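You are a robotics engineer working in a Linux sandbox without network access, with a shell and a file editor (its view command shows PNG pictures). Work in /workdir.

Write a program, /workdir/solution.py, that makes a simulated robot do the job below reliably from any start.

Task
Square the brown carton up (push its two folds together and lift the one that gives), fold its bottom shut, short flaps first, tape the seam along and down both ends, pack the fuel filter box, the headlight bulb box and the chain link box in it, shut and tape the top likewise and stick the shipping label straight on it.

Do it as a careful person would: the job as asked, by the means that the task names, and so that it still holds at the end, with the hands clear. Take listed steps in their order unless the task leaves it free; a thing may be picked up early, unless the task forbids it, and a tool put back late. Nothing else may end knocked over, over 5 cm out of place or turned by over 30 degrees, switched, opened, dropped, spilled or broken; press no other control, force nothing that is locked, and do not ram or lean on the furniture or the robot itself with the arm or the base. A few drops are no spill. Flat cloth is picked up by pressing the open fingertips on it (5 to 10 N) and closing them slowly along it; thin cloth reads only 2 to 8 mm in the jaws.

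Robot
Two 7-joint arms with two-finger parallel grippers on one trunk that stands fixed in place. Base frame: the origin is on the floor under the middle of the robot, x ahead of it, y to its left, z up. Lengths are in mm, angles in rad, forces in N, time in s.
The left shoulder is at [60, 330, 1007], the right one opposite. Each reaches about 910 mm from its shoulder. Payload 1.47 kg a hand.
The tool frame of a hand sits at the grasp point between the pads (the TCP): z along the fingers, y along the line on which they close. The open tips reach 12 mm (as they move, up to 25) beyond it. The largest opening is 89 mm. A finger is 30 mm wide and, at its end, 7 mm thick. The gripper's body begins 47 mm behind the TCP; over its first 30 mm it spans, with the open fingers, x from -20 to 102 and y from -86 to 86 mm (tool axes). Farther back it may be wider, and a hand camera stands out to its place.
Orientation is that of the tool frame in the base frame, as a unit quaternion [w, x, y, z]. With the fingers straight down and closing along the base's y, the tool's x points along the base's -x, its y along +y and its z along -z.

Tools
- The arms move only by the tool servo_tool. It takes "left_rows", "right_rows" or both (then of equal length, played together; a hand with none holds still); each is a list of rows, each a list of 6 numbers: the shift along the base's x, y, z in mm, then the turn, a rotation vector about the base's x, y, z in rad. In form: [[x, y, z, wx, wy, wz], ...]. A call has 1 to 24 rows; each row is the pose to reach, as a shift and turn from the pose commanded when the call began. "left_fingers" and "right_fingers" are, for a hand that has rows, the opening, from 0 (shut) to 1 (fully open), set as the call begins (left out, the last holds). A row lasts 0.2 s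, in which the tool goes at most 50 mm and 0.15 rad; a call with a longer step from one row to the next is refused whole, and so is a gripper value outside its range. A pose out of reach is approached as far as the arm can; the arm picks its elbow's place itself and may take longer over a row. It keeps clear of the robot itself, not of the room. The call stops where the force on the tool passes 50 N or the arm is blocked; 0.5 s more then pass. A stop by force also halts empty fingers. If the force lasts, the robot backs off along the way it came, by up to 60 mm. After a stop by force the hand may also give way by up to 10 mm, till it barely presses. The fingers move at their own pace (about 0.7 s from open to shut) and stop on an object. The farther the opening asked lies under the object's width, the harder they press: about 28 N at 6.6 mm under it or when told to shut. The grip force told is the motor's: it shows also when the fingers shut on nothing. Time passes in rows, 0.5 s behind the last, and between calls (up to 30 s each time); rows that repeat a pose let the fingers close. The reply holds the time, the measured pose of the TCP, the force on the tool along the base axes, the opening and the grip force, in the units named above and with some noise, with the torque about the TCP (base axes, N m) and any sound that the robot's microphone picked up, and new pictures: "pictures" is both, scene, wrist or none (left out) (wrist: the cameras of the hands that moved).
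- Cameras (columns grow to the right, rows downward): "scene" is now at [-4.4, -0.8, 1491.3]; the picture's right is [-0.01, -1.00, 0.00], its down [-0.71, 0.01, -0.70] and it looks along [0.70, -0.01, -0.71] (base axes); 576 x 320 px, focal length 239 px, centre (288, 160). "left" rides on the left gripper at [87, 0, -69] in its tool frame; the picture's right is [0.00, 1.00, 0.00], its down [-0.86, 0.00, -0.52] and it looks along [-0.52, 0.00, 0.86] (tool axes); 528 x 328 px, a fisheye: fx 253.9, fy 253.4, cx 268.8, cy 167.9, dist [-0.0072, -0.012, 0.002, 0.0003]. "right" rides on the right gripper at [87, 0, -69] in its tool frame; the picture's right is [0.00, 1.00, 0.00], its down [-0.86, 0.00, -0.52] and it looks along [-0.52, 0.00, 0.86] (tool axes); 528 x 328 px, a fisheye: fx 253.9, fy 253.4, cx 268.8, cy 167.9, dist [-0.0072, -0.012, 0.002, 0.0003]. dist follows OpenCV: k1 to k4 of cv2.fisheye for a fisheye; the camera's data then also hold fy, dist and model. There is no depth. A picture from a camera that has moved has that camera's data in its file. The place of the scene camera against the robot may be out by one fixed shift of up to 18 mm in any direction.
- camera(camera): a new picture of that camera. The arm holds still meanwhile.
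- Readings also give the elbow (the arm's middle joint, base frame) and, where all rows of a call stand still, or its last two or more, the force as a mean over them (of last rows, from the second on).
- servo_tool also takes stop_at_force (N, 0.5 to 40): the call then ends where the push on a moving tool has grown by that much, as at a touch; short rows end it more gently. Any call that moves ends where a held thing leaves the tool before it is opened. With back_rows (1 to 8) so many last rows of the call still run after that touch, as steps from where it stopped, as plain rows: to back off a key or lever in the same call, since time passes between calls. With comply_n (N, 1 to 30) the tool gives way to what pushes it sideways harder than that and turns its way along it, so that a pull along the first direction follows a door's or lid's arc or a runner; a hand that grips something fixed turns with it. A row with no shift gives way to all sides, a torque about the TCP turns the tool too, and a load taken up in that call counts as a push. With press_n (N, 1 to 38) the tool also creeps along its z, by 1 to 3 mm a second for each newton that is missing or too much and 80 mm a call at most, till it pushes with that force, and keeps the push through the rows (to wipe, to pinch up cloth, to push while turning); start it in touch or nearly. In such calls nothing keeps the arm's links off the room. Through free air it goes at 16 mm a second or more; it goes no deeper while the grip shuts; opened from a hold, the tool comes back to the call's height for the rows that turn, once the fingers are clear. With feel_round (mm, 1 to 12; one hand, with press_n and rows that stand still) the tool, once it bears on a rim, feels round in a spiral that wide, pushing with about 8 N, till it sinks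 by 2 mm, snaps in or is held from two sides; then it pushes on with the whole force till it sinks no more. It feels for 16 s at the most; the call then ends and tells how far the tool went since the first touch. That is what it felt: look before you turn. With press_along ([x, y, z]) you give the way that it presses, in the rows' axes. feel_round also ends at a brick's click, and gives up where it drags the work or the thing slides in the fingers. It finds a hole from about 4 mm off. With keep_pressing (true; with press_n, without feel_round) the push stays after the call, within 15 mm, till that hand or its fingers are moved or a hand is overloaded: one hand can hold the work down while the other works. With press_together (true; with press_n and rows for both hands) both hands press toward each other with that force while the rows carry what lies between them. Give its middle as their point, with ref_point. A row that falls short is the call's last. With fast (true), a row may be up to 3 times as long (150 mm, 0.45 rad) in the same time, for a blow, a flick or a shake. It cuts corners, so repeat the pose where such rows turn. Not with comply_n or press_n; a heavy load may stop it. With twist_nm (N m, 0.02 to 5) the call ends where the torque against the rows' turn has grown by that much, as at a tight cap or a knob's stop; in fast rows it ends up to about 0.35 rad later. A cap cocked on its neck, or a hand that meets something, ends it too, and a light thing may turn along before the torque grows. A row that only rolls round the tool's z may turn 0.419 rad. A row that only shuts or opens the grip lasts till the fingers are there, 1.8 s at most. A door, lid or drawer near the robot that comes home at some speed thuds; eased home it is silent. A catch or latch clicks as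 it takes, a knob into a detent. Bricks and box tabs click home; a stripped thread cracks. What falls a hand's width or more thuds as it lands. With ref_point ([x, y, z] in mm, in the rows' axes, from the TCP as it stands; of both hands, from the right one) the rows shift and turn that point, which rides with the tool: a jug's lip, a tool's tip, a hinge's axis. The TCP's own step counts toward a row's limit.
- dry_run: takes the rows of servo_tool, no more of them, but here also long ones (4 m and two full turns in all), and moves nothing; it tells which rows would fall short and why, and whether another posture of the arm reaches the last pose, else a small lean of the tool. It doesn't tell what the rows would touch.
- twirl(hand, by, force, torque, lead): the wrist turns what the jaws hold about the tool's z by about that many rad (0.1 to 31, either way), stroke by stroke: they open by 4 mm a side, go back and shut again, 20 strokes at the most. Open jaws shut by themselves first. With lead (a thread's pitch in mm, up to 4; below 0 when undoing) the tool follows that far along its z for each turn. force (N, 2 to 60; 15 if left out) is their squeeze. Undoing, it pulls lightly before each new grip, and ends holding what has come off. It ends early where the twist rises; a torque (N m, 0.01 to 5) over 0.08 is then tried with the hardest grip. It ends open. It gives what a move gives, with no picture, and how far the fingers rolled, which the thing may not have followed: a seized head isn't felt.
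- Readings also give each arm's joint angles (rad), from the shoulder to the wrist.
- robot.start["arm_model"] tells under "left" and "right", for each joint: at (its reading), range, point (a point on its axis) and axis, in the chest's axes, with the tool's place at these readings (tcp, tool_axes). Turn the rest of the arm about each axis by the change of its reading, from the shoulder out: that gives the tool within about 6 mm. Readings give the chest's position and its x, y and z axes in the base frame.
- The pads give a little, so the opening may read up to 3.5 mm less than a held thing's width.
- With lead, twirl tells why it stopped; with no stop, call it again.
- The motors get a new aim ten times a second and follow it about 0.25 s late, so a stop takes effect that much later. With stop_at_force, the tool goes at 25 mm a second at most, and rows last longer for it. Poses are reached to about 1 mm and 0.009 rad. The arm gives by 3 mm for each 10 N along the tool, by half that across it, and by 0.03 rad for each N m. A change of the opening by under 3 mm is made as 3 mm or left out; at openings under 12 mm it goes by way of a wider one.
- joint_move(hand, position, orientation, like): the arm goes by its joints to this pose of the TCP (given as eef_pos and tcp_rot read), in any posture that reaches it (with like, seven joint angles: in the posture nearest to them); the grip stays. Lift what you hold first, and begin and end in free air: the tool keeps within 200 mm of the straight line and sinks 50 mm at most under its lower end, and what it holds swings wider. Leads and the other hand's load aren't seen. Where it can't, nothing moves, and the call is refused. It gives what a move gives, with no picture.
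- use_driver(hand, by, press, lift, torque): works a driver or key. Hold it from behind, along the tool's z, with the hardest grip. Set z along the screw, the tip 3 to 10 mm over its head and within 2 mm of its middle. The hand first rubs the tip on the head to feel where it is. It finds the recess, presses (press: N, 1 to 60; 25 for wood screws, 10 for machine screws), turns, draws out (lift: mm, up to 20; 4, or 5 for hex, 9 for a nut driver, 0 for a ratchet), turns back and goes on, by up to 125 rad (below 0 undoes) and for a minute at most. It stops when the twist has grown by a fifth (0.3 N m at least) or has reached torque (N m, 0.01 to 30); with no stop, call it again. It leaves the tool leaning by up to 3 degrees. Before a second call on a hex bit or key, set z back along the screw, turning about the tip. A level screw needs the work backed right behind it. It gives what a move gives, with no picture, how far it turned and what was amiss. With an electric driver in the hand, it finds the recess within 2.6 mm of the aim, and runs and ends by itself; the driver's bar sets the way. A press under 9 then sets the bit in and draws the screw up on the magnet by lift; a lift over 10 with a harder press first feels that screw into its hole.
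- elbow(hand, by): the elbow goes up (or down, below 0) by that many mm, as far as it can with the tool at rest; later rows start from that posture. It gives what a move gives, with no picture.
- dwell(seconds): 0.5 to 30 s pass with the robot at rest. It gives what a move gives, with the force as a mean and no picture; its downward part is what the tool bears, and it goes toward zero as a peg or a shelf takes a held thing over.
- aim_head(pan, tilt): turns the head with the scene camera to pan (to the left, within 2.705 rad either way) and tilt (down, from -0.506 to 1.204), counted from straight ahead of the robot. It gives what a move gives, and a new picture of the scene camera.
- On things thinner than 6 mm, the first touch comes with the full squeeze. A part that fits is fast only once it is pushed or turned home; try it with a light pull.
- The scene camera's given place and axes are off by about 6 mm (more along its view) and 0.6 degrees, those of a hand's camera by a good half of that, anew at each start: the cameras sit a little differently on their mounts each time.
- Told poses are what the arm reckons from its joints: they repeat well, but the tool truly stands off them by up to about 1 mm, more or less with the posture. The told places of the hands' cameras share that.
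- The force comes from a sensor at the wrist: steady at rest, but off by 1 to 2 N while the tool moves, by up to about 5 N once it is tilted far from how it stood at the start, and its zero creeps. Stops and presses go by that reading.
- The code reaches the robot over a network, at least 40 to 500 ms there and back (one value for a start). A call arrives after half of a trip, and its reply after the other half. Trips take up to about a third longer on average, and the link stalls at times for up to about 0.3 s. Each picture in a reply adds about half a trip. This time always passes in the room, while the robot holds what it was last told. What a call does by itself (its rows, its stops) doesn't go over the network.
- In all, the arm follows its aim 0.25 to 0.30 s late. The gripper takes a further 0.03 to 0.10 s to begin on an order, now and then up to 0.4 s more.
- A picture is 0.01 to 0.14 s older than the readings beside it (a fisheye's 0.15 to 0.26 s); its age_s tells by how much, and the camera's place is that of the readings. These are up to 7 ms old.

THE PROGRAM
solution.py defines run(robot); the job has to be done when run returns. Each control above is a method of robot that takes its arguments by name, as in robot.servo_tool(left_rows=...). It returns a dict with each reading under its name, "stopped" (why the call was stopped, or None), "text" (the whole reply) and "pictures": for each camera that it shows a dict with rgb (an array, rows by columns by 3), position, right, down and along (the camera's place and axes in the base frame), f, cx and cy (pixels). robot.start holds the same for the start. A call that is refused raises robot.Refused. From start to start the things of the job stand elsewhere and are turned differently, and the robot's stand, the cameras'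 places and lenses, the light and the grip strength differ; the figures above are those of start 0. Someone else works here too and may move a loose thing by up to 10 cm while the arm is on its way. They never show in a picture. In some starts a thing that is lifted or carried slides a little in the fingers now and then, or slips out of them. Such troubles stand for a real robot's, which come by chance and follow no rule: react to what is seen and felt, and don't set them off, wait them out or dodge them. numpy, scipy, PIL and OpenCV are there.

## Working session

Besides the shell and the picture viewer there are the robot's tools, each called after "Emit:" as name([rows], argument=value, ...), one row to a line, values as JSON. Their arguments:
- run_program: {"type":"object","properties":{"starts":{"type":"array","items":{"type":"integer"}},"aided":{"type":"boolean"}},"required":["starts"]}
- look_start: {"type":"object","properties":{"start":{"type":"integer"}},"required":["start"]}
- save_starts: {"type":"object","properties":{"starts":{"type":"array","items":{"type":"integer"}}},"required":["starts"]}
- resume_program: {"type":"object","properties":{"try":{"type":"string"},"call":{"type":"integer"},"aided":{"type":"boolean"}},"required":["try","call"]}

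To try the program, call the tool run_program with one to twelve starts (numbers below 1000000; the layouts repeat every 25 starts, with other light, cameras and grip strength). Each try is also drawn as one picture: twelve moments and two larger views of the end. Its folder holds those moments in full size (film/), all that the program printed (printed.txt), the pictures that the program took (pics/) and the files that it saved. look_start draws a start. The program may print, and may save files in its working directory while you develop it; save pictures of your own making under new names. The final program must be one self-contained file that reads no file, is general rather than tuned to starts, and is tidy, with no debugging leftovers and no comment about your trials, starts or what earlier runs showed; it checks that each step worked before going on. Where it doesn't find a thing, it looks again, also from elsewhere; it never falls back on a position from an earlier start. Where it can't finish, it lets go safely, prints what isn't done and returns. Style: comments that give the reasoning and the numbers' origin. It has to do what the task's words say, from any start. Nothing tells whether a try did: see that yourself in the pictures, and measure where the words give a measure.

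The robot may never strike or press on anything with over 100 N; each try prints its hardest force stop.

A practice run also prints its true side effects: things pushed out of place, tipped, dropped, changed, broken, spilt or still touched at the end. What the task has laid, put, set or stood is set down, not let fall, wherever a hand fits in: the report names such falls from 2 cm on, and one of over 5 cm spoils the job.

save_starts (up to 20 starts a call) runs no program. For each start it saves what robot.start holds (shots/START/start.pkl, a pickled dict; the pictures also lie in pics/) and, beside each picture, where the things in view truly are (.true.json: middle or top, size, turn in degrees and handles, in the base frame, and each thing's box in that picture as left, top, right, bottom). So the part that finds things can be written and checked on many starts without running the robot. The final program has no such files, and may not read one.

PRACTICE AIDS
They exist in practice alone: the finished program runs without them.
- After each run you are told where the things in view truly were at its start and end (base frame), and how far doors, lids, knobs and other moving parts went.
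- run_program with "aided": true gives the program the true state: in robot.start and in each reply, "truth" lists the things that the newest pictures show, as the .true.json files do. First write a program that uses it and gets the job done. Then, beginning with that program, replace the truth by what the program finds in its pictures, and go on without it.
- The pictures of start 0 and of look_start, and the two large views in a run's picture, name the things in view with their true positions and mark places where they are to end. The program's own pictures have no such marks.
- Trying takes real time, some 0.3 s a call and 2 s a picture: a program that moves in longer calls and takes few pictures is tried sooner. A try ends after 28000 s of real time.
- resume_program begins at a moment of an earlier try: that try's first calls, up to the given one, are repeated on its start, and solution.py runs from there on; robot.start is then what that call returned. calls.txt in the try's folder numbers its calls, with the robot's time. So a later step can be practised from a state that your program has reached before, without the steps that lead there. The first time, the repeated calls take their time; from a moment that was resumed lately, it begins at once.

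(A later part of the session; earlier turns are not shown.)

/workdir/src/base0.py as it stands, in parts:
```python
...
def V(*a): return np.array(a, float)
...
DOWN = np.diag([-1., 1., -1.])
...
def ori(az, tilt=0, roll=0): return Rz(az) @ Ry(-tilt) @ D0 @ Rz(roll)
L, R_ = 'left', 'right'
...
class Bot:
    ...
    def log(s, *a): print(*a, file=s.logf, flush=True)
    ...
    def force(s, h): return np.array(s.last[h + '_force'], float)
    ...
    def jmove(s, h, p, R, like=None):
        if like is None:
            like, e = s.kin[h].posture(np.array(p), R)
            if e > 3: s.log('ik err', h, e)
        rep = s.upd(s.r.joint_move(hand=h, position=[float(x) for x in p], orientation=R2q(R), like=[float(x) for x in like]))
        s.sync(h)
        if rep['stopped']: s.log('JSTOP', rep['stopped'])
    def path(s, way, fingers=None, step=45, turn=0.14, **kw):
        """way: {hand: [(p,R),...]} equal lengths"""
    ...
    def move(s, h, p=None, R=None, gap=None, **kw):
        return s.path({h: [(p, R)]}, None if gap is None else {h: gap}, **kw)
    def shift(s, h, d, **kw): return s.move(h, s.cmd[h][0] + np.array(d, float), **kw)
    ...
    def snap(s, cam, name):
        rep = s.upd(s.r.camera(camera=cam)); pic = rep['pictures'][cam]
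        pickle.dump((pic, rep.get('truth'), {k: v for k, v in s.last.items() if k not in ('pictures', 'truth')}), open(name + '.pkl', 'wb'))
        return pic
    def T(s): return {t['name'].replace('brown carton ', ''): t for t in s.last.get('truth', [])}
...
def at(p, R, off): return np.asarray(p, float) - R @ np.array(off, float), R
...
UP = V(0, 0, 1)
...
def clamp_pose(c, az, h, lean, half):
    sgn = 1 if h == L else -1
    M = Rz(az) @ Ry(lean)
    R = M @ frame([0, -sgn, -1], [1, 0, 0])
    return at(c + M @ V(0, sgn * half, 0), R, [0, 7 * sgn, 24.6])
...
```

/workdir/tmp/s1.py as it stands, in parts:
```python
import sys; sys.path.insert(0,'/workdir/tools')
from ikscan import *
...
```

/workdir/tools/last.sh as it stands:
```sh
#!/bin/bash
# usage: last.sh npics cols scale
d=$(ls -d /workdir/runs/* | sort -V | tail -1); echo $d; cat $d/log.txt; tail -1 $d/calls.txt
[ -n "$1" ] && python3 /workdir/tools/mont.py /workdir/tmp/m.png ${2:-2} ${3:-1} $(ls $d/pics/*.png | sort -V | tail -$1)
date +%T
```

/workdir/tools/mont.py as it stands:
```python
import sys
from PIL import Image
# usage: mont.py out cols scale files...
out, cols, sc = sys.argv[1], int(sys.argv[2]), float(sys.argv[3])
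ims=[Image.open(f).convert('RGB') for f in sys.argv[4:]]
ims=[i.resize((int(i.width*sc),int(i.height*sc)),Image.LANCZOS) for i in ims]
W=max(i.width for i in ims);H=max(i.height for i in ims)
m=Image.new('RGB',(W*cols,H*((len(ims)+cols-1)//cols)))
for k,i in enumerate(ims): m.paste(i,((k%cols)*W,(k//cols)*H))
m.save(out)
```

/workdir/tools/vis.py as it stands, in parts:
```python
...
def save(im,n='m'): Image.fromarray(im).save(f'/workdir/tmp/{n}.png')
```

Emit:
resume_program(try="031_start2", call=229, aided=true)

```text
start 2: the program ran to its end; ended at 534 s after 19 calls; force stops 0; side effects: none; picture: runs/032_start2/film.png
truly, at the start (base frame, mm): brown carton middle [550.0, -185.0, 802.0], turned -90.0 degrees; fuel filter box middle [477.0, 179.0, 822.0], turned -147.0 degrees; brown carton inside top [508.0, -185.0, 878.0], turned -90.0 degrees; headlight bulb box middle [433.0, 63.0, 820.0], turned -59.0 degrees; chain link box middle [627.0, 164.0, 814.0], turned -51.0 degrees; shipping label middle [622.0, 40.0, 875.0], turned -90.0 degrees; brown carton left bottom flap middle [468.0, -155.0, 808.0], turned to 0.0 degrees (shut 90.0, open 0.0); brown carton front bottom flap middle [464.0, -185.0, 802.0], turned to 0.0 degrees (shut 90.0, open 0.0); brown carton back bottom flap middle [464.0, -335.0, 811.0], turned to 0.0 degrees (shut 90.0, open 0.0); brown carton left wall middle [550.0, -155.0, 808.0], turned to 2.0 degrees (shut 90.0, open 0.0); brown carton back wall middle [550.0, -335.0, 811.0], turned to 178.0 degrees (shut 90.0, open 0.0); brown carton left top flap middle [632.0, -155.0, 808.0], turned to 0.0 degrees (shut 90.0, open 0.0); label stand middle [640.0, 40.0, 837.0], turned -90.0 degrees;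 brown carton front top flap middle [636.0, -185.0, 802.0], turned to 0.0 degrees (shut 90.0, open 0.0); brown carton back top flap middle [636.0, -335.0, 811.0], turned to 0.0 degrees (shut 90.0, open 0.0)
truly, at the end (base frame, mm): brown carton middle [574.0, -258.0, 852.0], turned -90.0 degrees; fuel filter box middle [477.0, 179.0, 822.0], turned -147.0 degrees; headlight bulb box middle [461.0, 61.0, 820.0], turned -62.0 degrees; chain link box middle [627.0, 164.0, 814.0], turned -51.0 degrees; brown carton left top flap middle [498.0, -154.0, 934.0], turned to 0.9 degrees (shut 90.0, open 0.0); brown carton right top flap middle [498.0, -367.0, 934.0], turned to -0.0 degrees (shut 90.0, open 0.0); brown carton back top flap middle [422.0, -262.0, 938.0], turned to 1.3 degrees (shut 90.0, open 0.0); brown carton front top flap middle [575.0, -258.0, 938.0], turned to 0.1 degrees (shut 90.0, open 0.0); brown carton left wall middle [498.0, -153.0, 852.0], turned to 88.0 degrees (shut 90.0, open 0.0); brown carton right wall middle [497.0, -367.0, 852.0], turned to 88.0 degrees (shut 90.0, open 0.0); brown carton left bottom flap middle [499.0, -191.0, 807.0], turned to 89.7 degrees (shut 90.0, open 0.0); brown carton right bottom flap middle [496.0, -328.0, 807.0], turned to 89.7 degrees (shut 90.0, open 0.0); brown carton back wall middle [421.0, -262.0, 852.0], turned to 92.0 degrees (shut 90.0, open 0.0); red tape gun middle [560.0, -580.0, 829.0], turned 9.0 degrees; label stand middle [640.0, 40.0, 837.0], turned -90.0 degrees; brown carton front bottom flap middle [536.0, -257.0, 803.0], turned to 89.0 degrees (shut 90.0, open 0.0)
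truly, parts that move: brown carton left bottom flap turns from 90 (shut) to 0 (open) degrees: 0 at the start, 0 to 89.7 on the way, 89.7 at the end; brown carton front bottom flap turns from 90 (shut) to 0 (open) degrees: 0 at the start, 0 to 89.3 on the way, 89 at the end; brown carton back bottom flap turns from 90 (shut) to 0 (open) degrees: 0 at the start, 0 to 89.1 on the way, 89 at the end; brown carton left wall turns from 90 (shut) to 0 (open) degrees: 2 at the start, 2 to 88 on the way, 88 at the end; brown carton back wall turns from 90 (shut) to 0 (open) degrees: 178 at the start, 92 to 178 on the way, 92 at the end; brown carton left top flap turns from 90 (shut) to 0 (open) degrees: 0 at the start, 0 to 1 on the way, 0.9 at the end; brown carton front top flap turns from 90 (shut) to 0 (open) degrees: 0 at the start, -0.8 to 0.4 on the way, 0.1 at the end; brown carton back top flap turns from 90 (shut) to 0 (open) degrees: 0 at the start, 0 to 1.3 on the way, 1.3 at the end
```

```bash
cd /workdir && tools/last.sh 2 2 1.2 | cut -c1-260
```

```text
/workdir/runs/032_start2
6 sq ([496.0, -187.0, 976.0], 180.0, 1, [975.0, 976.0])  [-0.4  7.   1.1] [-1.  -8.4  1.1] [419.0, -187.0, 924.0] [ 0.6  0.1  0.1  2.2  2.5  0.3 -2. ] [ 0.8 -0.3 -1.1  2.6  1.2  0.8 -1.6]
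9 turned ([550.0, -259.0, 880.0], 104.0, 90, [841.0, 919.0])  [-0.4 10.4  1.8] [  0.6 -10.1   0.7] [498.0, -257.0, 956.0] [0.3 0.8 0.2 1.4 0.9 1.3 0.4] [ 0.1  0.9 -0.9  1.4  0.9  2.2 -0.4]
10 rel ([548.0, -258.0, 879.0], 70.0, 90, [840.0, 918.0])  [-0.2 -0.5  0.2] [0.  0.  0.6] [497.0, -257.0, 955.0] [0.3 0.8 0.2 1.5 0.9 1.3 0.4] [ 0.1  1.  -0.8  1.3  0.9  2.2 -0.4]
12 sq ([549.0, -260.0, 879.0], 71.0, 90, [840.0, 918.0])  [-1.3  7.5  2.5] [-1.2 -7.5  0.5] [498.0, -258.0, 956.0] [ 0.7  0.4  0.1  2.   2.8  0.3 -2.3] [ 0.5  0.1 -1.   2.5  1.3  1.2 -1.9]
13 turned ([499.0, -260.0, 852.0], 0.0, 163, [838.0, 865.0])  [ 0.1  8.4 -0.9] [ 0.1 -9.  -0.1] [575.0, -258.0, 916.0] [0.2 0.8 0.4 1.4 0.8 1.2 0.5] [ 0.1  0.9 -0.8  1.3  0.9  2.2 -0.4]
14 hang ([499.0, -261.0, 851.0], 0.0, 162, [838.0, 865.0])  [ 0.   9.  -0.7] [ 0.  -9.7  0. ] [575.0, -259.0, 916.0] [0.2 0.8 0.4 1.4 0.8 1.2 0.5] [ 0.1  0.9 -0.8  1.3  0.9  2.2 -0.4]
15 set ([498.0, -259.0, 800.0], 0.0, 180, [800.0, 801.0])  [-0.7 10.   4.9] [  0.1 -10.1   4.9] [575.0, -259.0, 852.0] [0.2 0.9 0.4 1.4 0.8 1.2 0.4] [ 0.1  1.  -0.8  1.4  0.9  2.2 -0.4]
16 rel ([498.0, -258.0, 800.0], 1.0, 180, [800.0, 801.0])  [-0.2 -0.3 -0.2] [ 0.  -0.1 -0.1] [574.0, -258.0, 852.0] [0.1 0.8 0.4 1.5 0.8 1.2 0.4] [ 0.   1.  -0.8  1.3  0.9  2.2 -0.5]
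18  L [ 495.6  -86.9 1089.9] [ 0.  -0.5  0. ] R [ 495.3 -432.  1090.6] [-0.2 -0.2  0.5] btf=1.3 bw=92.0 lbf=89.7 lw=88.0 rbf=89.7 rw=88.0 ([574.0, -258.0, 852.0], -90.0, 90)
248 533.4 s camera
01:44:40
```

View /workdir/tmp/m.png

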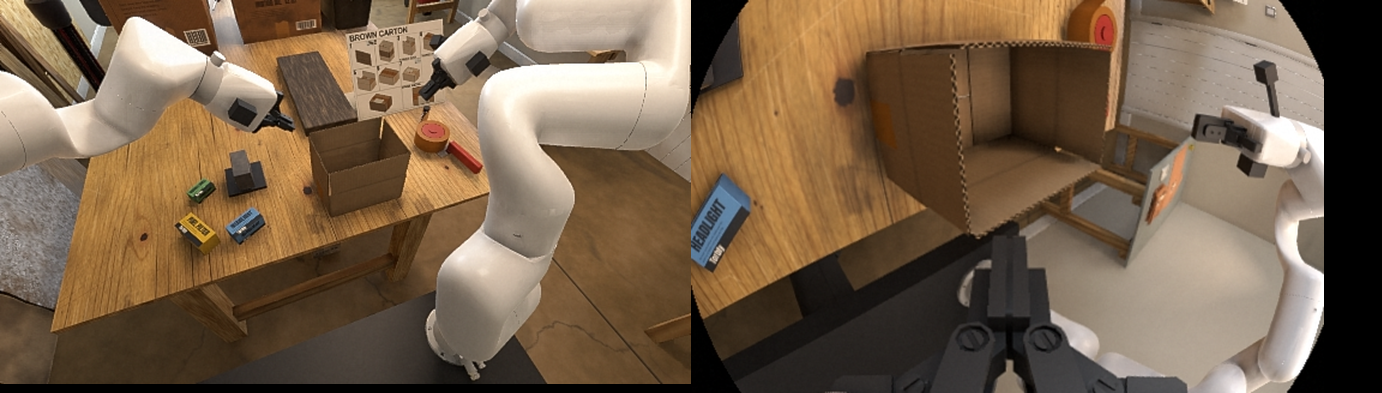

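```bash
cd /workdir
cat > src/e22.py <<'EOF'
def run(robot):
    import time
    b = Bot(robot); t0 = time.time()
    def lab(tag):
        l = b.T().get('shipping label'); b.log(b.n, tag, int(time.time() - t0), b.last['clock'], l and (l['centre'], l['yaw'], l['tilt'], l['foot_top_z']), b.last.pop('heard', ''), b.force(L), b.force(R_), [b.T().get('brown carton', {}).get(k) for k in ('centre', 'tilt')])
    top = V(495, -188, 975.5); RR = ori(90, 0)
    Q = lambda s, z, x=0: at(top + V(x, s, z), RR, [0, 0, 25])
    b.move(R_, *Q(-42, 15), gap=30)
    for s in (-42, -14, 14, 42):
        b.path({R_: [Q(s, 6), Q(s, 0), Q(s, -7)] + [Q(s, -7)] * 5}); lab('press'); b.move(R_, *Q(s, 6))
    c = V(495, -188, 924); az = 1
    def both(lst, **kw): b.path({h: [clamp_pose(cc, a, h, lean, half) for cc, a, lean, half in lst] for h in (L, R_)}, **kw)
    b.shift(R_, [0, -100, 50])
    b.jmove(L, *clamp_pose(c + 100 * UP, az, L, -30, 140))
    both([(c + V(0, 0, 100), az, -30, 140), (c, az, -60, 130)], fingers={L: 0, R_: 0}); b.snap('scene', 'a')
    both([(c, az, -60, 101)], step=8); lab('sq')
    both([(c + V(0, y, z), 0, a, 101) for a, y, z in ((-60, 0, 30), (0, -50, 60), (65, -70, 50))], step=20, turn=0.14); lab('turned')
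EOF
cat src/base0.py src/e22.py > solution.py
```

```text
(no output)
```

Emit:
resume_program(try="031_start2", call=229, aided=true)

```text
start 2: the program ran to its end; ended at 521 s after 15 calls; force stops 0; side effects: lot carton right is still touched; lot carton left is still touched; picture: runs/033_start2/film.png
truly, at the start (base frame, mm): brown carton middle [550.0, -185.0, 802.0], turned -90.0 degrees; fuel filter box middle [477.0, 179.0, 822.0], turned -147.0 degrees; brown carton inside top [508.0, -185.0, 878.0], turned -90.0 degrees; headlight bulb box middle [433.0, 63.0, 820.0], turned -59.0 degrees; chain link box middle [627.0, 164.0, 814.0], turned -51.0 degrees; shipping label middle [622.0, 40.0, 875.0], turned -90.0 degrees; brown carton left bottom flap middle [468.0, -155.0, 808.0], turned to 0.0 degrees (shut 90.0, open 0.0); brown carton front bottom flap middle [464.0, -185.0, 802.0], turned to 0.0 degrees (shut 90.0, open 0.0); brown carton back bottom flap middle [464.0, -335.0, 811.0], turned to 0.0 degrees (shut 90.0, open 0.0); brown carton left wall middle [550.0, -155.0, 808.0], turned to 2.0 degrees (shut 90.0, open 0.0); brown carton back wall middle [550.0, -335.0, 811.0], turned to 178.0 degrees (shut 90.0, open 0.0); brown carton left top flap middle [632.0, -155.0, 808.0], turned to 0.0 degrees (shut 90.0, open 0.0); label stand middle [640.0, 40.0, 837.0], turned -90.0 degrees; brown carton front top flap middle [636.0, -185.0, 802.0], turned to 0.0 degrees (shut 90.0, open 0.0); brown carton back top flap middle [636.0, -335.0, 811.0], turned to 0.0 degrees (shut 90.0, open 0.0)
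truly, at the end (base frame, mm): brown carton middle [541.0, -256.0, 1034.0], turned -91.0 degrees; fuel filter box middle [477.0, 179.0, 822.0], turned -147.0 degrees; brown carton inside top [534.0, -256.0, 947.0], turned -91.0 degrees; headlight bulb box middle [461.0, 61.0, 820.0], turned -62.0 degrees; chain link box middle [627.0, 164.0, 814.0], turned -51.0 degrees; shipping label middle [547.0, -257.0, 939.0], turned 2.0 degrees; brown carton right wall middle [498.0, -365.0, 971.0], turned to 87.9 degrees (shut 90.0, open 0.0); brown carton left wall middle [500.0, -151.0, 971.0], turned to 88.0 degrees (shut 90.0, open 0.0); brown carton left bottom flap middle [537.0, -190.0, 947.0], turned to 89.7 degrees (shut 90.0, open 0.0); brown carton right bottom flap middle [534.0, -327.0, 945.0], turned to 89.7 degrees (shut 90.0, open 0.0); brown carton right top flap middle [429.0, -364.0, 1017.0], turned to -0.0 degrees (shut 90.0, open 0.0); brown carton left top flap middle [431.0, -151.0, 1017.0], turned to 0.9 degrees (shut 90.0, open 0.0); brown carton front bottom flap middle [561.0, -256.0, 976.0], turned to 89.0 degrees (shut 90.0, open 0.0); brown carton back bottom flap middle [518.0, -261.0, 911.0], turned to 89.0 degrees (shut 90.0, open 0.0); brown carton back wall middle [456.0, -260.0, 907.0], turned to 92.1 degrees (shut 90.0, open 0.0); brown carton front top flap middle [470.0, -255.0, 1083.0], turned to 0.2 degrees (shut 90.0, open 0.0)
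truly, parts that move: brown carton left bottom flap turns from 90 (shut) to 0 (open) degrees: 0 at the start, 0 to 89.7 on the way, 89.7 at the end; brown carton front bottom flap turns from 90 (shut) to 0 (open) degrees: 0 at the start, 0 to 89.1 on the way, 89 at the end; brown carton back bottom flap turns from 90 (shut) to 0 (open) degrees: 0 at the start, 0 to 89.1 on the way, 89 at the end; brown carton left wall turns from 90 (shut) to 0 (open) degrees: 2 at the start, 2 to 88 on the way, 88 at the end; brown carton back wall turns from 90 (shut) to 0 (open) degrees: 178 at the start, 92 to 178 on the way, 92.1 at the end; brown carton left top flap turns from 90 (shut) to 0 (open) degrees: 0 at the start, 0 to 1 on the way, 0.9 at the end; brown carton front top flap turns from 90 (shut) to 0 (open) degrees: 0 at the start, -0.6 to 0.5 on the way, 0.2 at the end; brown carton back top flap turns from 90 (shut) to 0 (open) degrees: 0 at the start, 0 to 0 on the way, 0 at the end
```

```bash
cd /workdir && tools/last.sh | cut -c1-260
```

```text
/workdir/runs/033_start2
2 press 75 493.3 ([495.0, -186.0, 975.0], 180.0, 1, [974.0, 976.0])  [-0.1 -0.2 -0.3] [-1.1  0.  13.3] [[419.0, -187.0, 924.0], 90]
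4 press 119 496.7 ([495.0, -186.0, 975.0], 180.0, 1, [974.0, 976.0])  [-0.3 -0.4  0. ] [-0.7 -3.  13.2] [[419.0, -187.0, 924.0], 90]
6 press 162 500.1 ([495.0, -186.0, 975.0], -180.0, 1, [974.0, 976.0])  [ 0.  -0.1 -0.1] [-0.4 -1.6 11.9] [[419.0, -187.0, 924.0], 90]
8 press 201 503.4 ([496.0, -185.0, 975.0], -180.0, 1, [974.0, 976.0])  [-0.3 -0.1  0.1] [-1.4 -2.6 12.5] [[420.0, -186.0, 924.0], 90]
14 sq 521 516.3 ([496.0, -188.0, 975.0], 180.0, 1, [975.0, 976.0])  [-0.9  8.8  2.8] [-0.9 -9.1  1.1] [[420.0, -189.0, 924.0], 90]
15 turned 603 520.9 ([547.0, -257.0, 939.0], 2.0, 122, [902.0, 976.0])  [ 0.1 11.9 -0.5] [ -0.5 -12.    0.2] [[541.0, -255.0, 1035.0], 146]
244 520.9 s servo_tool
01:56:27
```

```bash
cd /workdir
cat > tmp/o1.py <<'EOF'
import sys; sys.path.insert(0,'/workdir/tools')
from vis import *
ims=[]
for i in range(25):
    s=pickle.load(open(f'/workdir/shots/{i}/start.pkl','rb'))
    im=s['pictures']['right']['rgb'][::-1,::-1]
    im=cv2.resize(im,None,fx=.6,fy=.6,interpolation=cv2.INTER_AREA); cv2.putText(im,str(i),(5,20),0,.7,(0,255,255),2); ims.append(im)
save(np.vstack([np.hstack(ims[i:i+5]) for i in range(0,25,5)]))
EOF
python3 tmp/o1.py
```

```text
(no output)
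```

View /workdir/tmp/m.png

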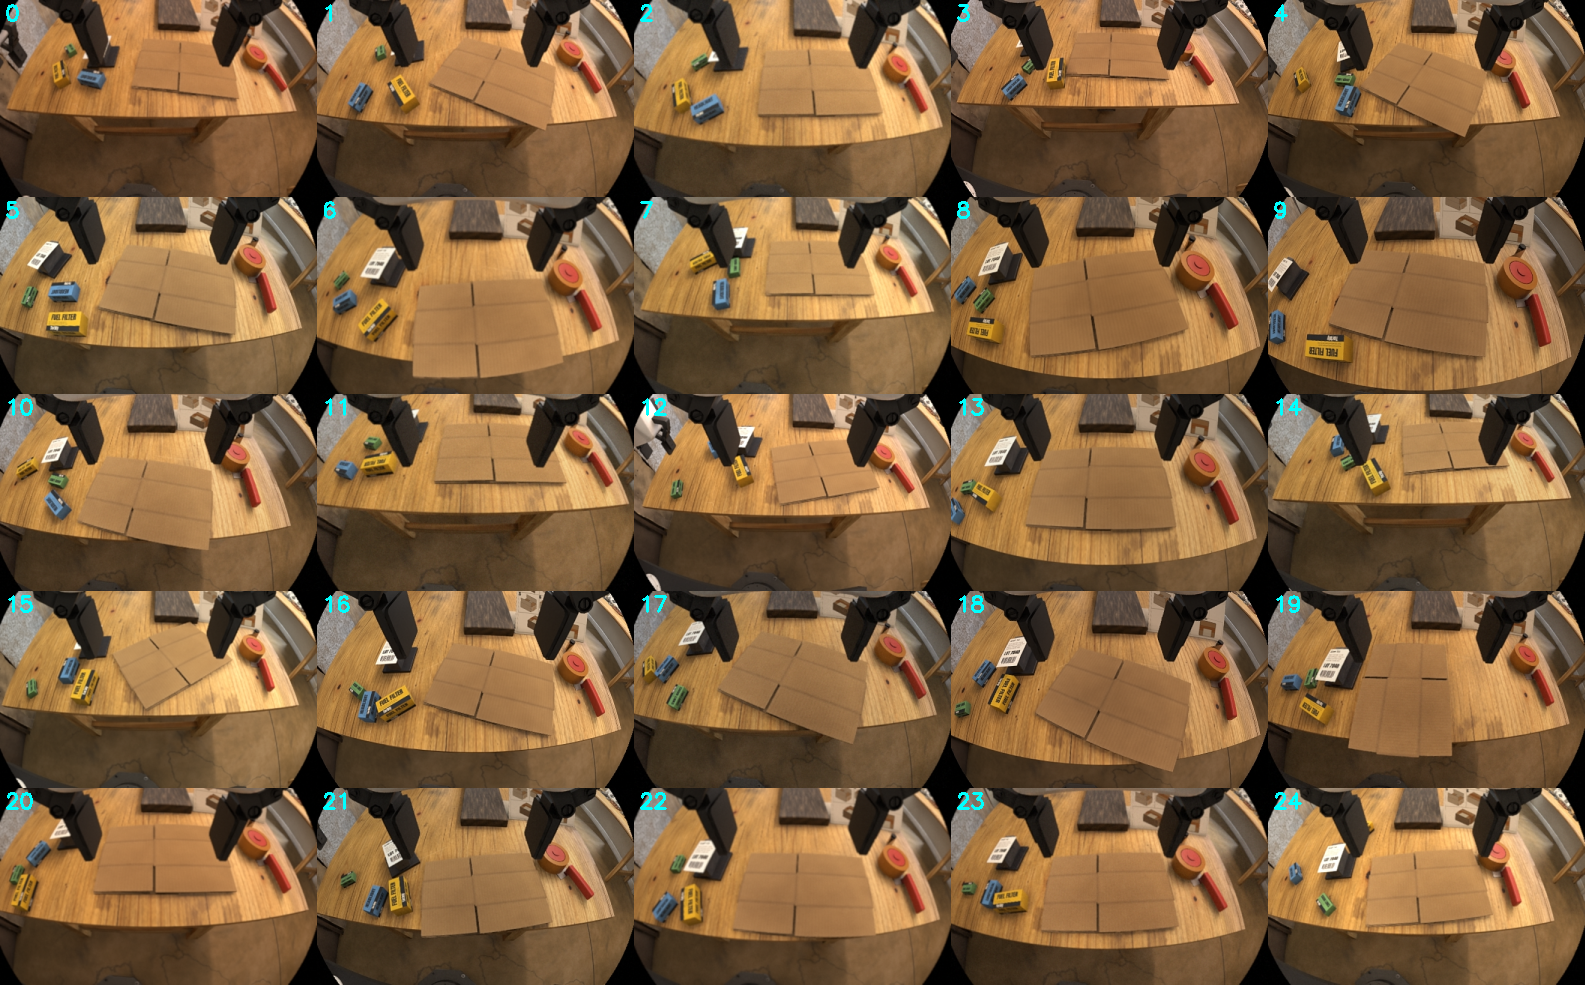

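```bash
cd /workdir && ls && cat src/base0.py
```

```text
pics
runs
shots
solution.py
src
start0
tmp
tools
import math, pickle
import numpy as np
import cv2
from scipy.spatial.transform import Rotation as Rot

def q2R(q): return Rot.from_quat([q[1], q[2], q[3], q[0]]).as_matrix()
def R2q(R):
    x, y, z, w = Rot.from_matrix(R).as_quat(); return [float(w), float(x), float(y), float(z)]
def rv(v): return Rot.from_rotvec(np.asarray(v, float)).as_matrix()
def logR(R): return Rot.from_matrix(R).as_rotvec()
def Rx(d): return rv([math.radians(d), 0, 0])
def Ry(d): return rv([0, math.radians(d), 0])
def Rz(d): return rv([0, 0, math.radians(d)])
def unit(v):
    v = np.asarray(v, float); return v / np.linalg.norm(v)
def V(*a): return np.array(a, float)
def sind(d): return math.sin(math.radians(d))
def cosd(d): return math.cos(math.radians(d))
norm = np.linalg.norm
DOWN = np.diag([-1., 1., -1.])
D0 = np.diag([1., -1., -1.])
def ori(az, tilt=0, roll=0): return Rz(az) @ Ry(-tilt) @ D0 @ Rz(roll)
L, R_ = 'left', 'right'
np.set_printoptions(precision=1, suppress=True, linewidth=200)

class Kin:
    def __init__(s, m, chest):
        s.at = np.array(m['at']); s.rng = np.array(m['range']); s.pt = np.array(m['point']) + chest
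        s.ax = np.array([unit(a) for a in m['axis']]); s.tcp = np.array(m['tcp']) + chest
        s.R0 = Rot.from_matrix(np.array(m['tool_axes']).T).as_matrix()
        s.K = [np.cross(np.eye(3), a) for a in s.ax]
    def fk(s, q):
        R = np.eye(3); t = np.zeros(3); P = []; A = []
        for i in range(7):
            P.append(R @ s.pt[i] + t); A.append(R @ s.ax[i])
            d = q[i] - s.at[i]; K = s.K[i]
            Ri = np.eye(3) + math.sin(d) * K + (1 - math.cos(d)) * K @ K
            t = t + R @ (s.pt[i] - Ri @ s.pt[i]); R = R @ Ri
        return R @ s.tcp + t, R @ s.R0, np.array(P), np.array(A)
    def ik(s, p, R, q, pull=0.1, n=60):
        q = np.array(q, float)
        for it in range(n):
            p1, R1, P, A = s.fk(q)
            e = np.r_[(p - p1) / 300, logR(R @ R1.T)]
            J = np.vstack([np.cross(A, p1 - P).T / 300, A.T])
            Ji = J.T @ np.linalg.inv(J @ J.T + 1e-3 * np.eye(6))
            g = np.zeros(7); g[2] = -q[2]
            g += 8 * (np.maximum(s.rng[:, 0] + .4 - q, 0) - np.maximum(q - s.rng[:, 1] + .4, 0))
            dq = Ji @ e + (pull if it < n - 8 else 0) * (np.eye(7) - Ji @ J) @ g
            q = np.clip(q + dq * min(1, 0.4 / (abs(dq).max() + 1e-9)), s.rng[:, 0], s.rng[:, 1])
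        p1, R1, P, A = s.fk(q)
        return q, norm(p - p1) + 300 * norm(logR(R @ R1.T))
    def posture(s, p, R):
        best = None
        az = math.atan2(p[1] - s.pt[0][1], p[0] - s.pt[0][0]) * s.ax[0][2]
        for j7 in (0, 2, -2):
            for j6 in (1.2, -0.3):
                q, e = s.ik(p, R, [az, 0, 0, 1.5, 0, j6, j7], pull=0.3)
                c = e + abs(q[2]) + abs(q[4]) + 0.3 * abs(q[6])
                if best is None or c < best[0]: best = (c, q, e)
        return best[1], best[2]

def interp(a, b, t):
    return a[0] + (b[0] - a[0]) * t, rv(logR(b[1] @ a[1].T) * t) @ a[1]

class Bot:
    def __init__(s, robot):
        s.r = robot; s.last = robot.start; s.cmd = {}; s.n = 0
        for h in (L, R_): s.sync(h)
        m = robot.start.get('arm_model') or ARM
        s.kin = {h: Kin(m[h], V(0, 0, 1007)) for h in (L, R_)}
        s.logf = open('log.txt', 'w')
    def log(s, *a): print(*a, file=s.logf, flush=True)
    def pose(s, h): return np.array(s.last[h + '_eef_pos'], float), q2R(s.last[h + '_tcp_rot'])
    def sync(s, h): s.cmd[h] = s.pose(h)
    def force(s, h): return np.array(s.last[h + '_force'], float)
    def torque(s, h): return np.array(s.last[h + '_ft_torque'], float)
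    def gap(s, h): return s.last[h + '_finger_gap']
    def q(s, h): return np.array(s.last[h + '_joint angles'])
    def upd(s, rep):
        d = dict(s.last); d.update(rep); s.last = d; s.n += 1; return rep
    def jmove(s, h, p, R, like=None):
        if like is None:
            like, e = s.kin[h].posture(np.array(p), R)
            if e > 3: s.log('ik err', h, e)
        rep = s.upd(s.r.joint_move(hand=h, position=[float(x) for x in p], orientation=R2q(R), like=[float(x) for x in like]))
        s.sync(h)
        if rep['stopped']: s.log('JSTOP', rep['stopped'])
    def path(s, way, fingers=None, step=45, turn=0.14, **kw):
        """way: {hand: [(p,R),...]} equal lengths"""
        dense = {h: [] for h in way}; cur = {h: s.cmd[h] for h in way}
        for k in range(len(next(iter(way.values())))):
            nxt = {h: (cur[h][0] if way[h][k][0] is None else np.array(way[h][k][0], float), cur[h][1] if way[h][k][1] is None else way[h][k][1]) for h in way}
            n = max(max(1, math.ceil(norm(nxt[h][0] - cur[h][0]) / step), math.ceil(norm(logR(nxt[h][1] @ cur[h][1].T)) / turn)) for h in way)
            for h in way: dense[h] += [interp(cur[h], nxt[h], (i + 1) / n) for i in range(n)]
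            cur = nxt
        n = len(next(iter(dense.values())))
        for i in range(0, n, 24):
            args = dict(kw)
            for h in way:
                pc, Rc = s.cmd[h]
                args[h + '_rows'] = [[*map(float, a - pc), *map(float, logR(b @ Rc.T))] for a, b in dense[h][i:i + 24]]
                if fingers and h in fingers and i == 0: args[h + '_fingers'] = float(np.clip(fingers[h] / 89, 0, 1))
            rep = s.upd(s.r.servo_tool(**args))
            for h in way: s.cmd[h] = dense[h][min(n, i + 24) - 1]
            if rep['stopped']:
                s.log(s.n, 'STOP', rep['stopped'][11:90]) if 'as was asked' not in rep['stopped'] else None
                for h in way: s.sync(h)
                return rep
        for h in way:
            e = norm(s.pose(h)[0] - s.cmd[h][0])
            if 'press_n' in kw or 'comply_n' in kw: s.sync(h)
            elif e > 6 + norm(s.force(h)): s.log(s.n, h, 'short by %.0f' % e, s.q(h))
        return rep
    def move(s, h, p=None, R=None, gap=None, **kw):
        return s.path({h: [(p, R)]}, None if gap is None else {h: gap}, **kw)
    def shift(s, h, d, **kw): return s.move(h, s.cmd[h][0] + np.array(d, float), **kw)
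    def grip(s, h, gap): return s.move(h, gap=gap)
    def snap(s, cam, name):
        rep = s.upd(s.r.camera(camera=cam)); pic = rep['pictures'][cam]
        pickle.dump((pic, rep.get('truth'), {k: v for k, v in s.last.items() if k not in ('pictures', 'truth')}), open(name + '.pkl', 'wb'))
        return pic
    def T(s): return {t['name'].replace('brown carton ', ''): t for t in s.last.get('truth', [])}
    def st(s, tag=''):
        T = s.T(); o = ' '.join('%s=%.1f' % (''.join(w[0] for w in n.split()), t['now']) for n, t in sorted(T.items()) if abs(t.get('now', 0)) > 1)
        c = T.get('brown carton')
        s.log(s.n, tag, 'L', s.pose(L)[0], s.force(L), 'R', s.pose(R_)[0], s.force(R_), o, (c['centre'], c['yaw'], c['tilt']) if c else '')
CAM_P = V(87, 0, -69); CAM_A = unit([-0.517, 0, 0.856])
def cam_pose(R, target, dist):
    return np.asarray(target, float) - R @ CAM_A * dist - R @ CAM_P
def at(p, R, off): return np.asarray(p, float) - R @ np.array(off, float), R
ARM = {'left': {'at': [0.75643, -0.25552, -0.29182, 1.98165, -0.07557, 1.40237, -2.65465], 'range': [[-3.05433, 3.05433], [-2.02458, 2.05949], [-3.05433, 3.05433], [-0.05236, 3.15905], [-3.05433, 3.05433], [-1.65806, 3.10669], [-3.05433, 3.05433]], 'point': [[60.0, 330.0, 0.0], [60.0, 330.0, 0.0], [6.1, 380.8, 283.5], [51.9, 358.4, 296.2], [364.6, 199.8, 316.1], [364.6, 199.8, 316.1], [432.1, 164.3, 219.4]], 'axis': [[0.0, 0.0, -1.0], [0.6863, 0.7273, 0.0], [0.1838, -0.1734, -0.9675], [0.4549, 0.8876, -0.0727], [-0.8723, 0.4605, 0.1645], [0.4671, 0.8842, 0.0018], [-0.0037, -0.0001, 1.0]], 'slides': [False, False, False, False, False, False, False], 'tcp': [432.7, 164.3, 69.6], 'tool_axes': [[-1.0, -0.0008, -0.0037], [-0.0008, 1.0, 0.0001], [0.0037, 0.0001, -1.0]]}, 'right': {'at': [0.98088, -0.36408, -0.31172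, 1.91515, -0.10978, 1.57464, -2.45568], 'range': [[-3.05433, 3.05433], [-2.02458, 2.05949], [-3.05433, 3.05433], [-0.05236, 3.15905], [-3.05433, 3.05433], [-1.65806, 3.10669], [-3.05433, 3.05433]], 'point': [[60.0, -330.0, 0.0], [60.0, -330.0, 0.0], [1.9, -416.7, 273.8], [41.3, -386.9, 291.6], [311.0, -176.1, 369.9], [311.0, -176.1, 369.9], [369.7, -127.9, 272.9]], 'axis': [[0.0, 0.0, 1.0], [-0.831, 0.5563, 0.0], [-0.1981, -0.296, 0.9344], [-0.6316, 0.7676, 0.1092], [0.7725, 0.6351, 0.0037], [-0.6351, 0.7725, -0.0004], [0.0002, -0.0004, -1.0]], 'slides': [False, False, False, False, False, False, False], 'tcp': [369.8, -127.9, 123.1], 'tool_axes': [[-1.0, -0.0022, -0.0001], [-0.0022, 1.0, -0.0004], [0.0002, -0.0004, -1.0]]}}
UP = V(0, 0, 1)
ROLLER = V(202.5, 26.5, 1)
def gun_pose(p, t, alpha):
    x = -(cosd(alpha) * t + sind(alpha) * UP); z = np.cross(t, UP)
    return at(p, np.column_stack([x, np.cross(z, x), z]), ROLLER)
def frame(z, x):
    z = unit(z); x = unit(np.array(x, float) - z * (z @ np.array(x, float))); return np.column_stack([x, np.cross(z, x), z])
def clamp_pose(c, az, h, lean, half):
    sgn = 1 if h == L else -1
    M = Rz(az) @ Ry(lean)
    R = M @ frame([0, -sgn, -1], [1, 0, 0])
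    return at(c + M @ V(0, sgn * half, 0), R, [0, 7 * sgn, 24.6])
def cart(b):
    T = b.T(); return {''.join(w[0] for w in n.split()): (t['centre'], t['now']) for n, t in T.items() if 'wall' in n}
def flap_pose(hinge, inw, phi, tilt, r1, w=15, flat=False, dig=0, xdir=None):
    """closed finger rolling on the outside of a flap"""
    d = cosd(phi) * UP + sind(phi) * inw; n = sind(phi) * UP - cosd(phi) * inw
    z = sind(tilt) * inw - cosd(tilt) * UP; lead = cosd(tilt) * inw + sind(tilt) * UP
    R = frame(z, lead if xdir is None else xdir)
    if phi < 90 - tilt: tip = hinge + r1 * d - w * lead
    else: tip = hinge + (r1 - 2 * w) * d + w * lead
    return at(tip + n * (1.8 - dig), R, [0, 0, 24.6])
def long_pose(c, az, h, phi, r=62, tilt=45, along=30):
    """closed fingers, coming along the seam; lowest tip corner rides on the long flap. left: near flap."""
    sg = 1 if h == L else -1
    M = Rz(az); inw = M @ V(sg, 0, 0)
    hinge = c + 48 * UP - 76.9 * inw + M @ V(0, sg * along, 0)
    d = cosd(phi) * UP + sind(phi) * inw; n = sind(phi) * UP - cosd(phi) * inw
    R = ori(az - 90 * sg, tilt)
    side = np.sign(R[:, 1] @ inw)
    if phi <= 90: return at(hinge + r * d + 1.8 * n, R, [-15, 7 * side, 24.6])
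    return at(hinge + (r - 14) * d + 1.8 * n, R, [-15, -7 * side, 24.6])
def gun_pose(p, t, alpha, tau=45, ug=35):
    u = -(cosd(alpha) * t + sind(alpha) * UP); w = -np.cross(t, UP); G = np.column_stack([u, np.cross(w, u), w])
    return np.asarray(p, float) - G @ V(237 - ug, -33, -3.5), G @ ori(0, tau)
def up(pr, z): return (pr[0] + z * UP, pr[1])
```

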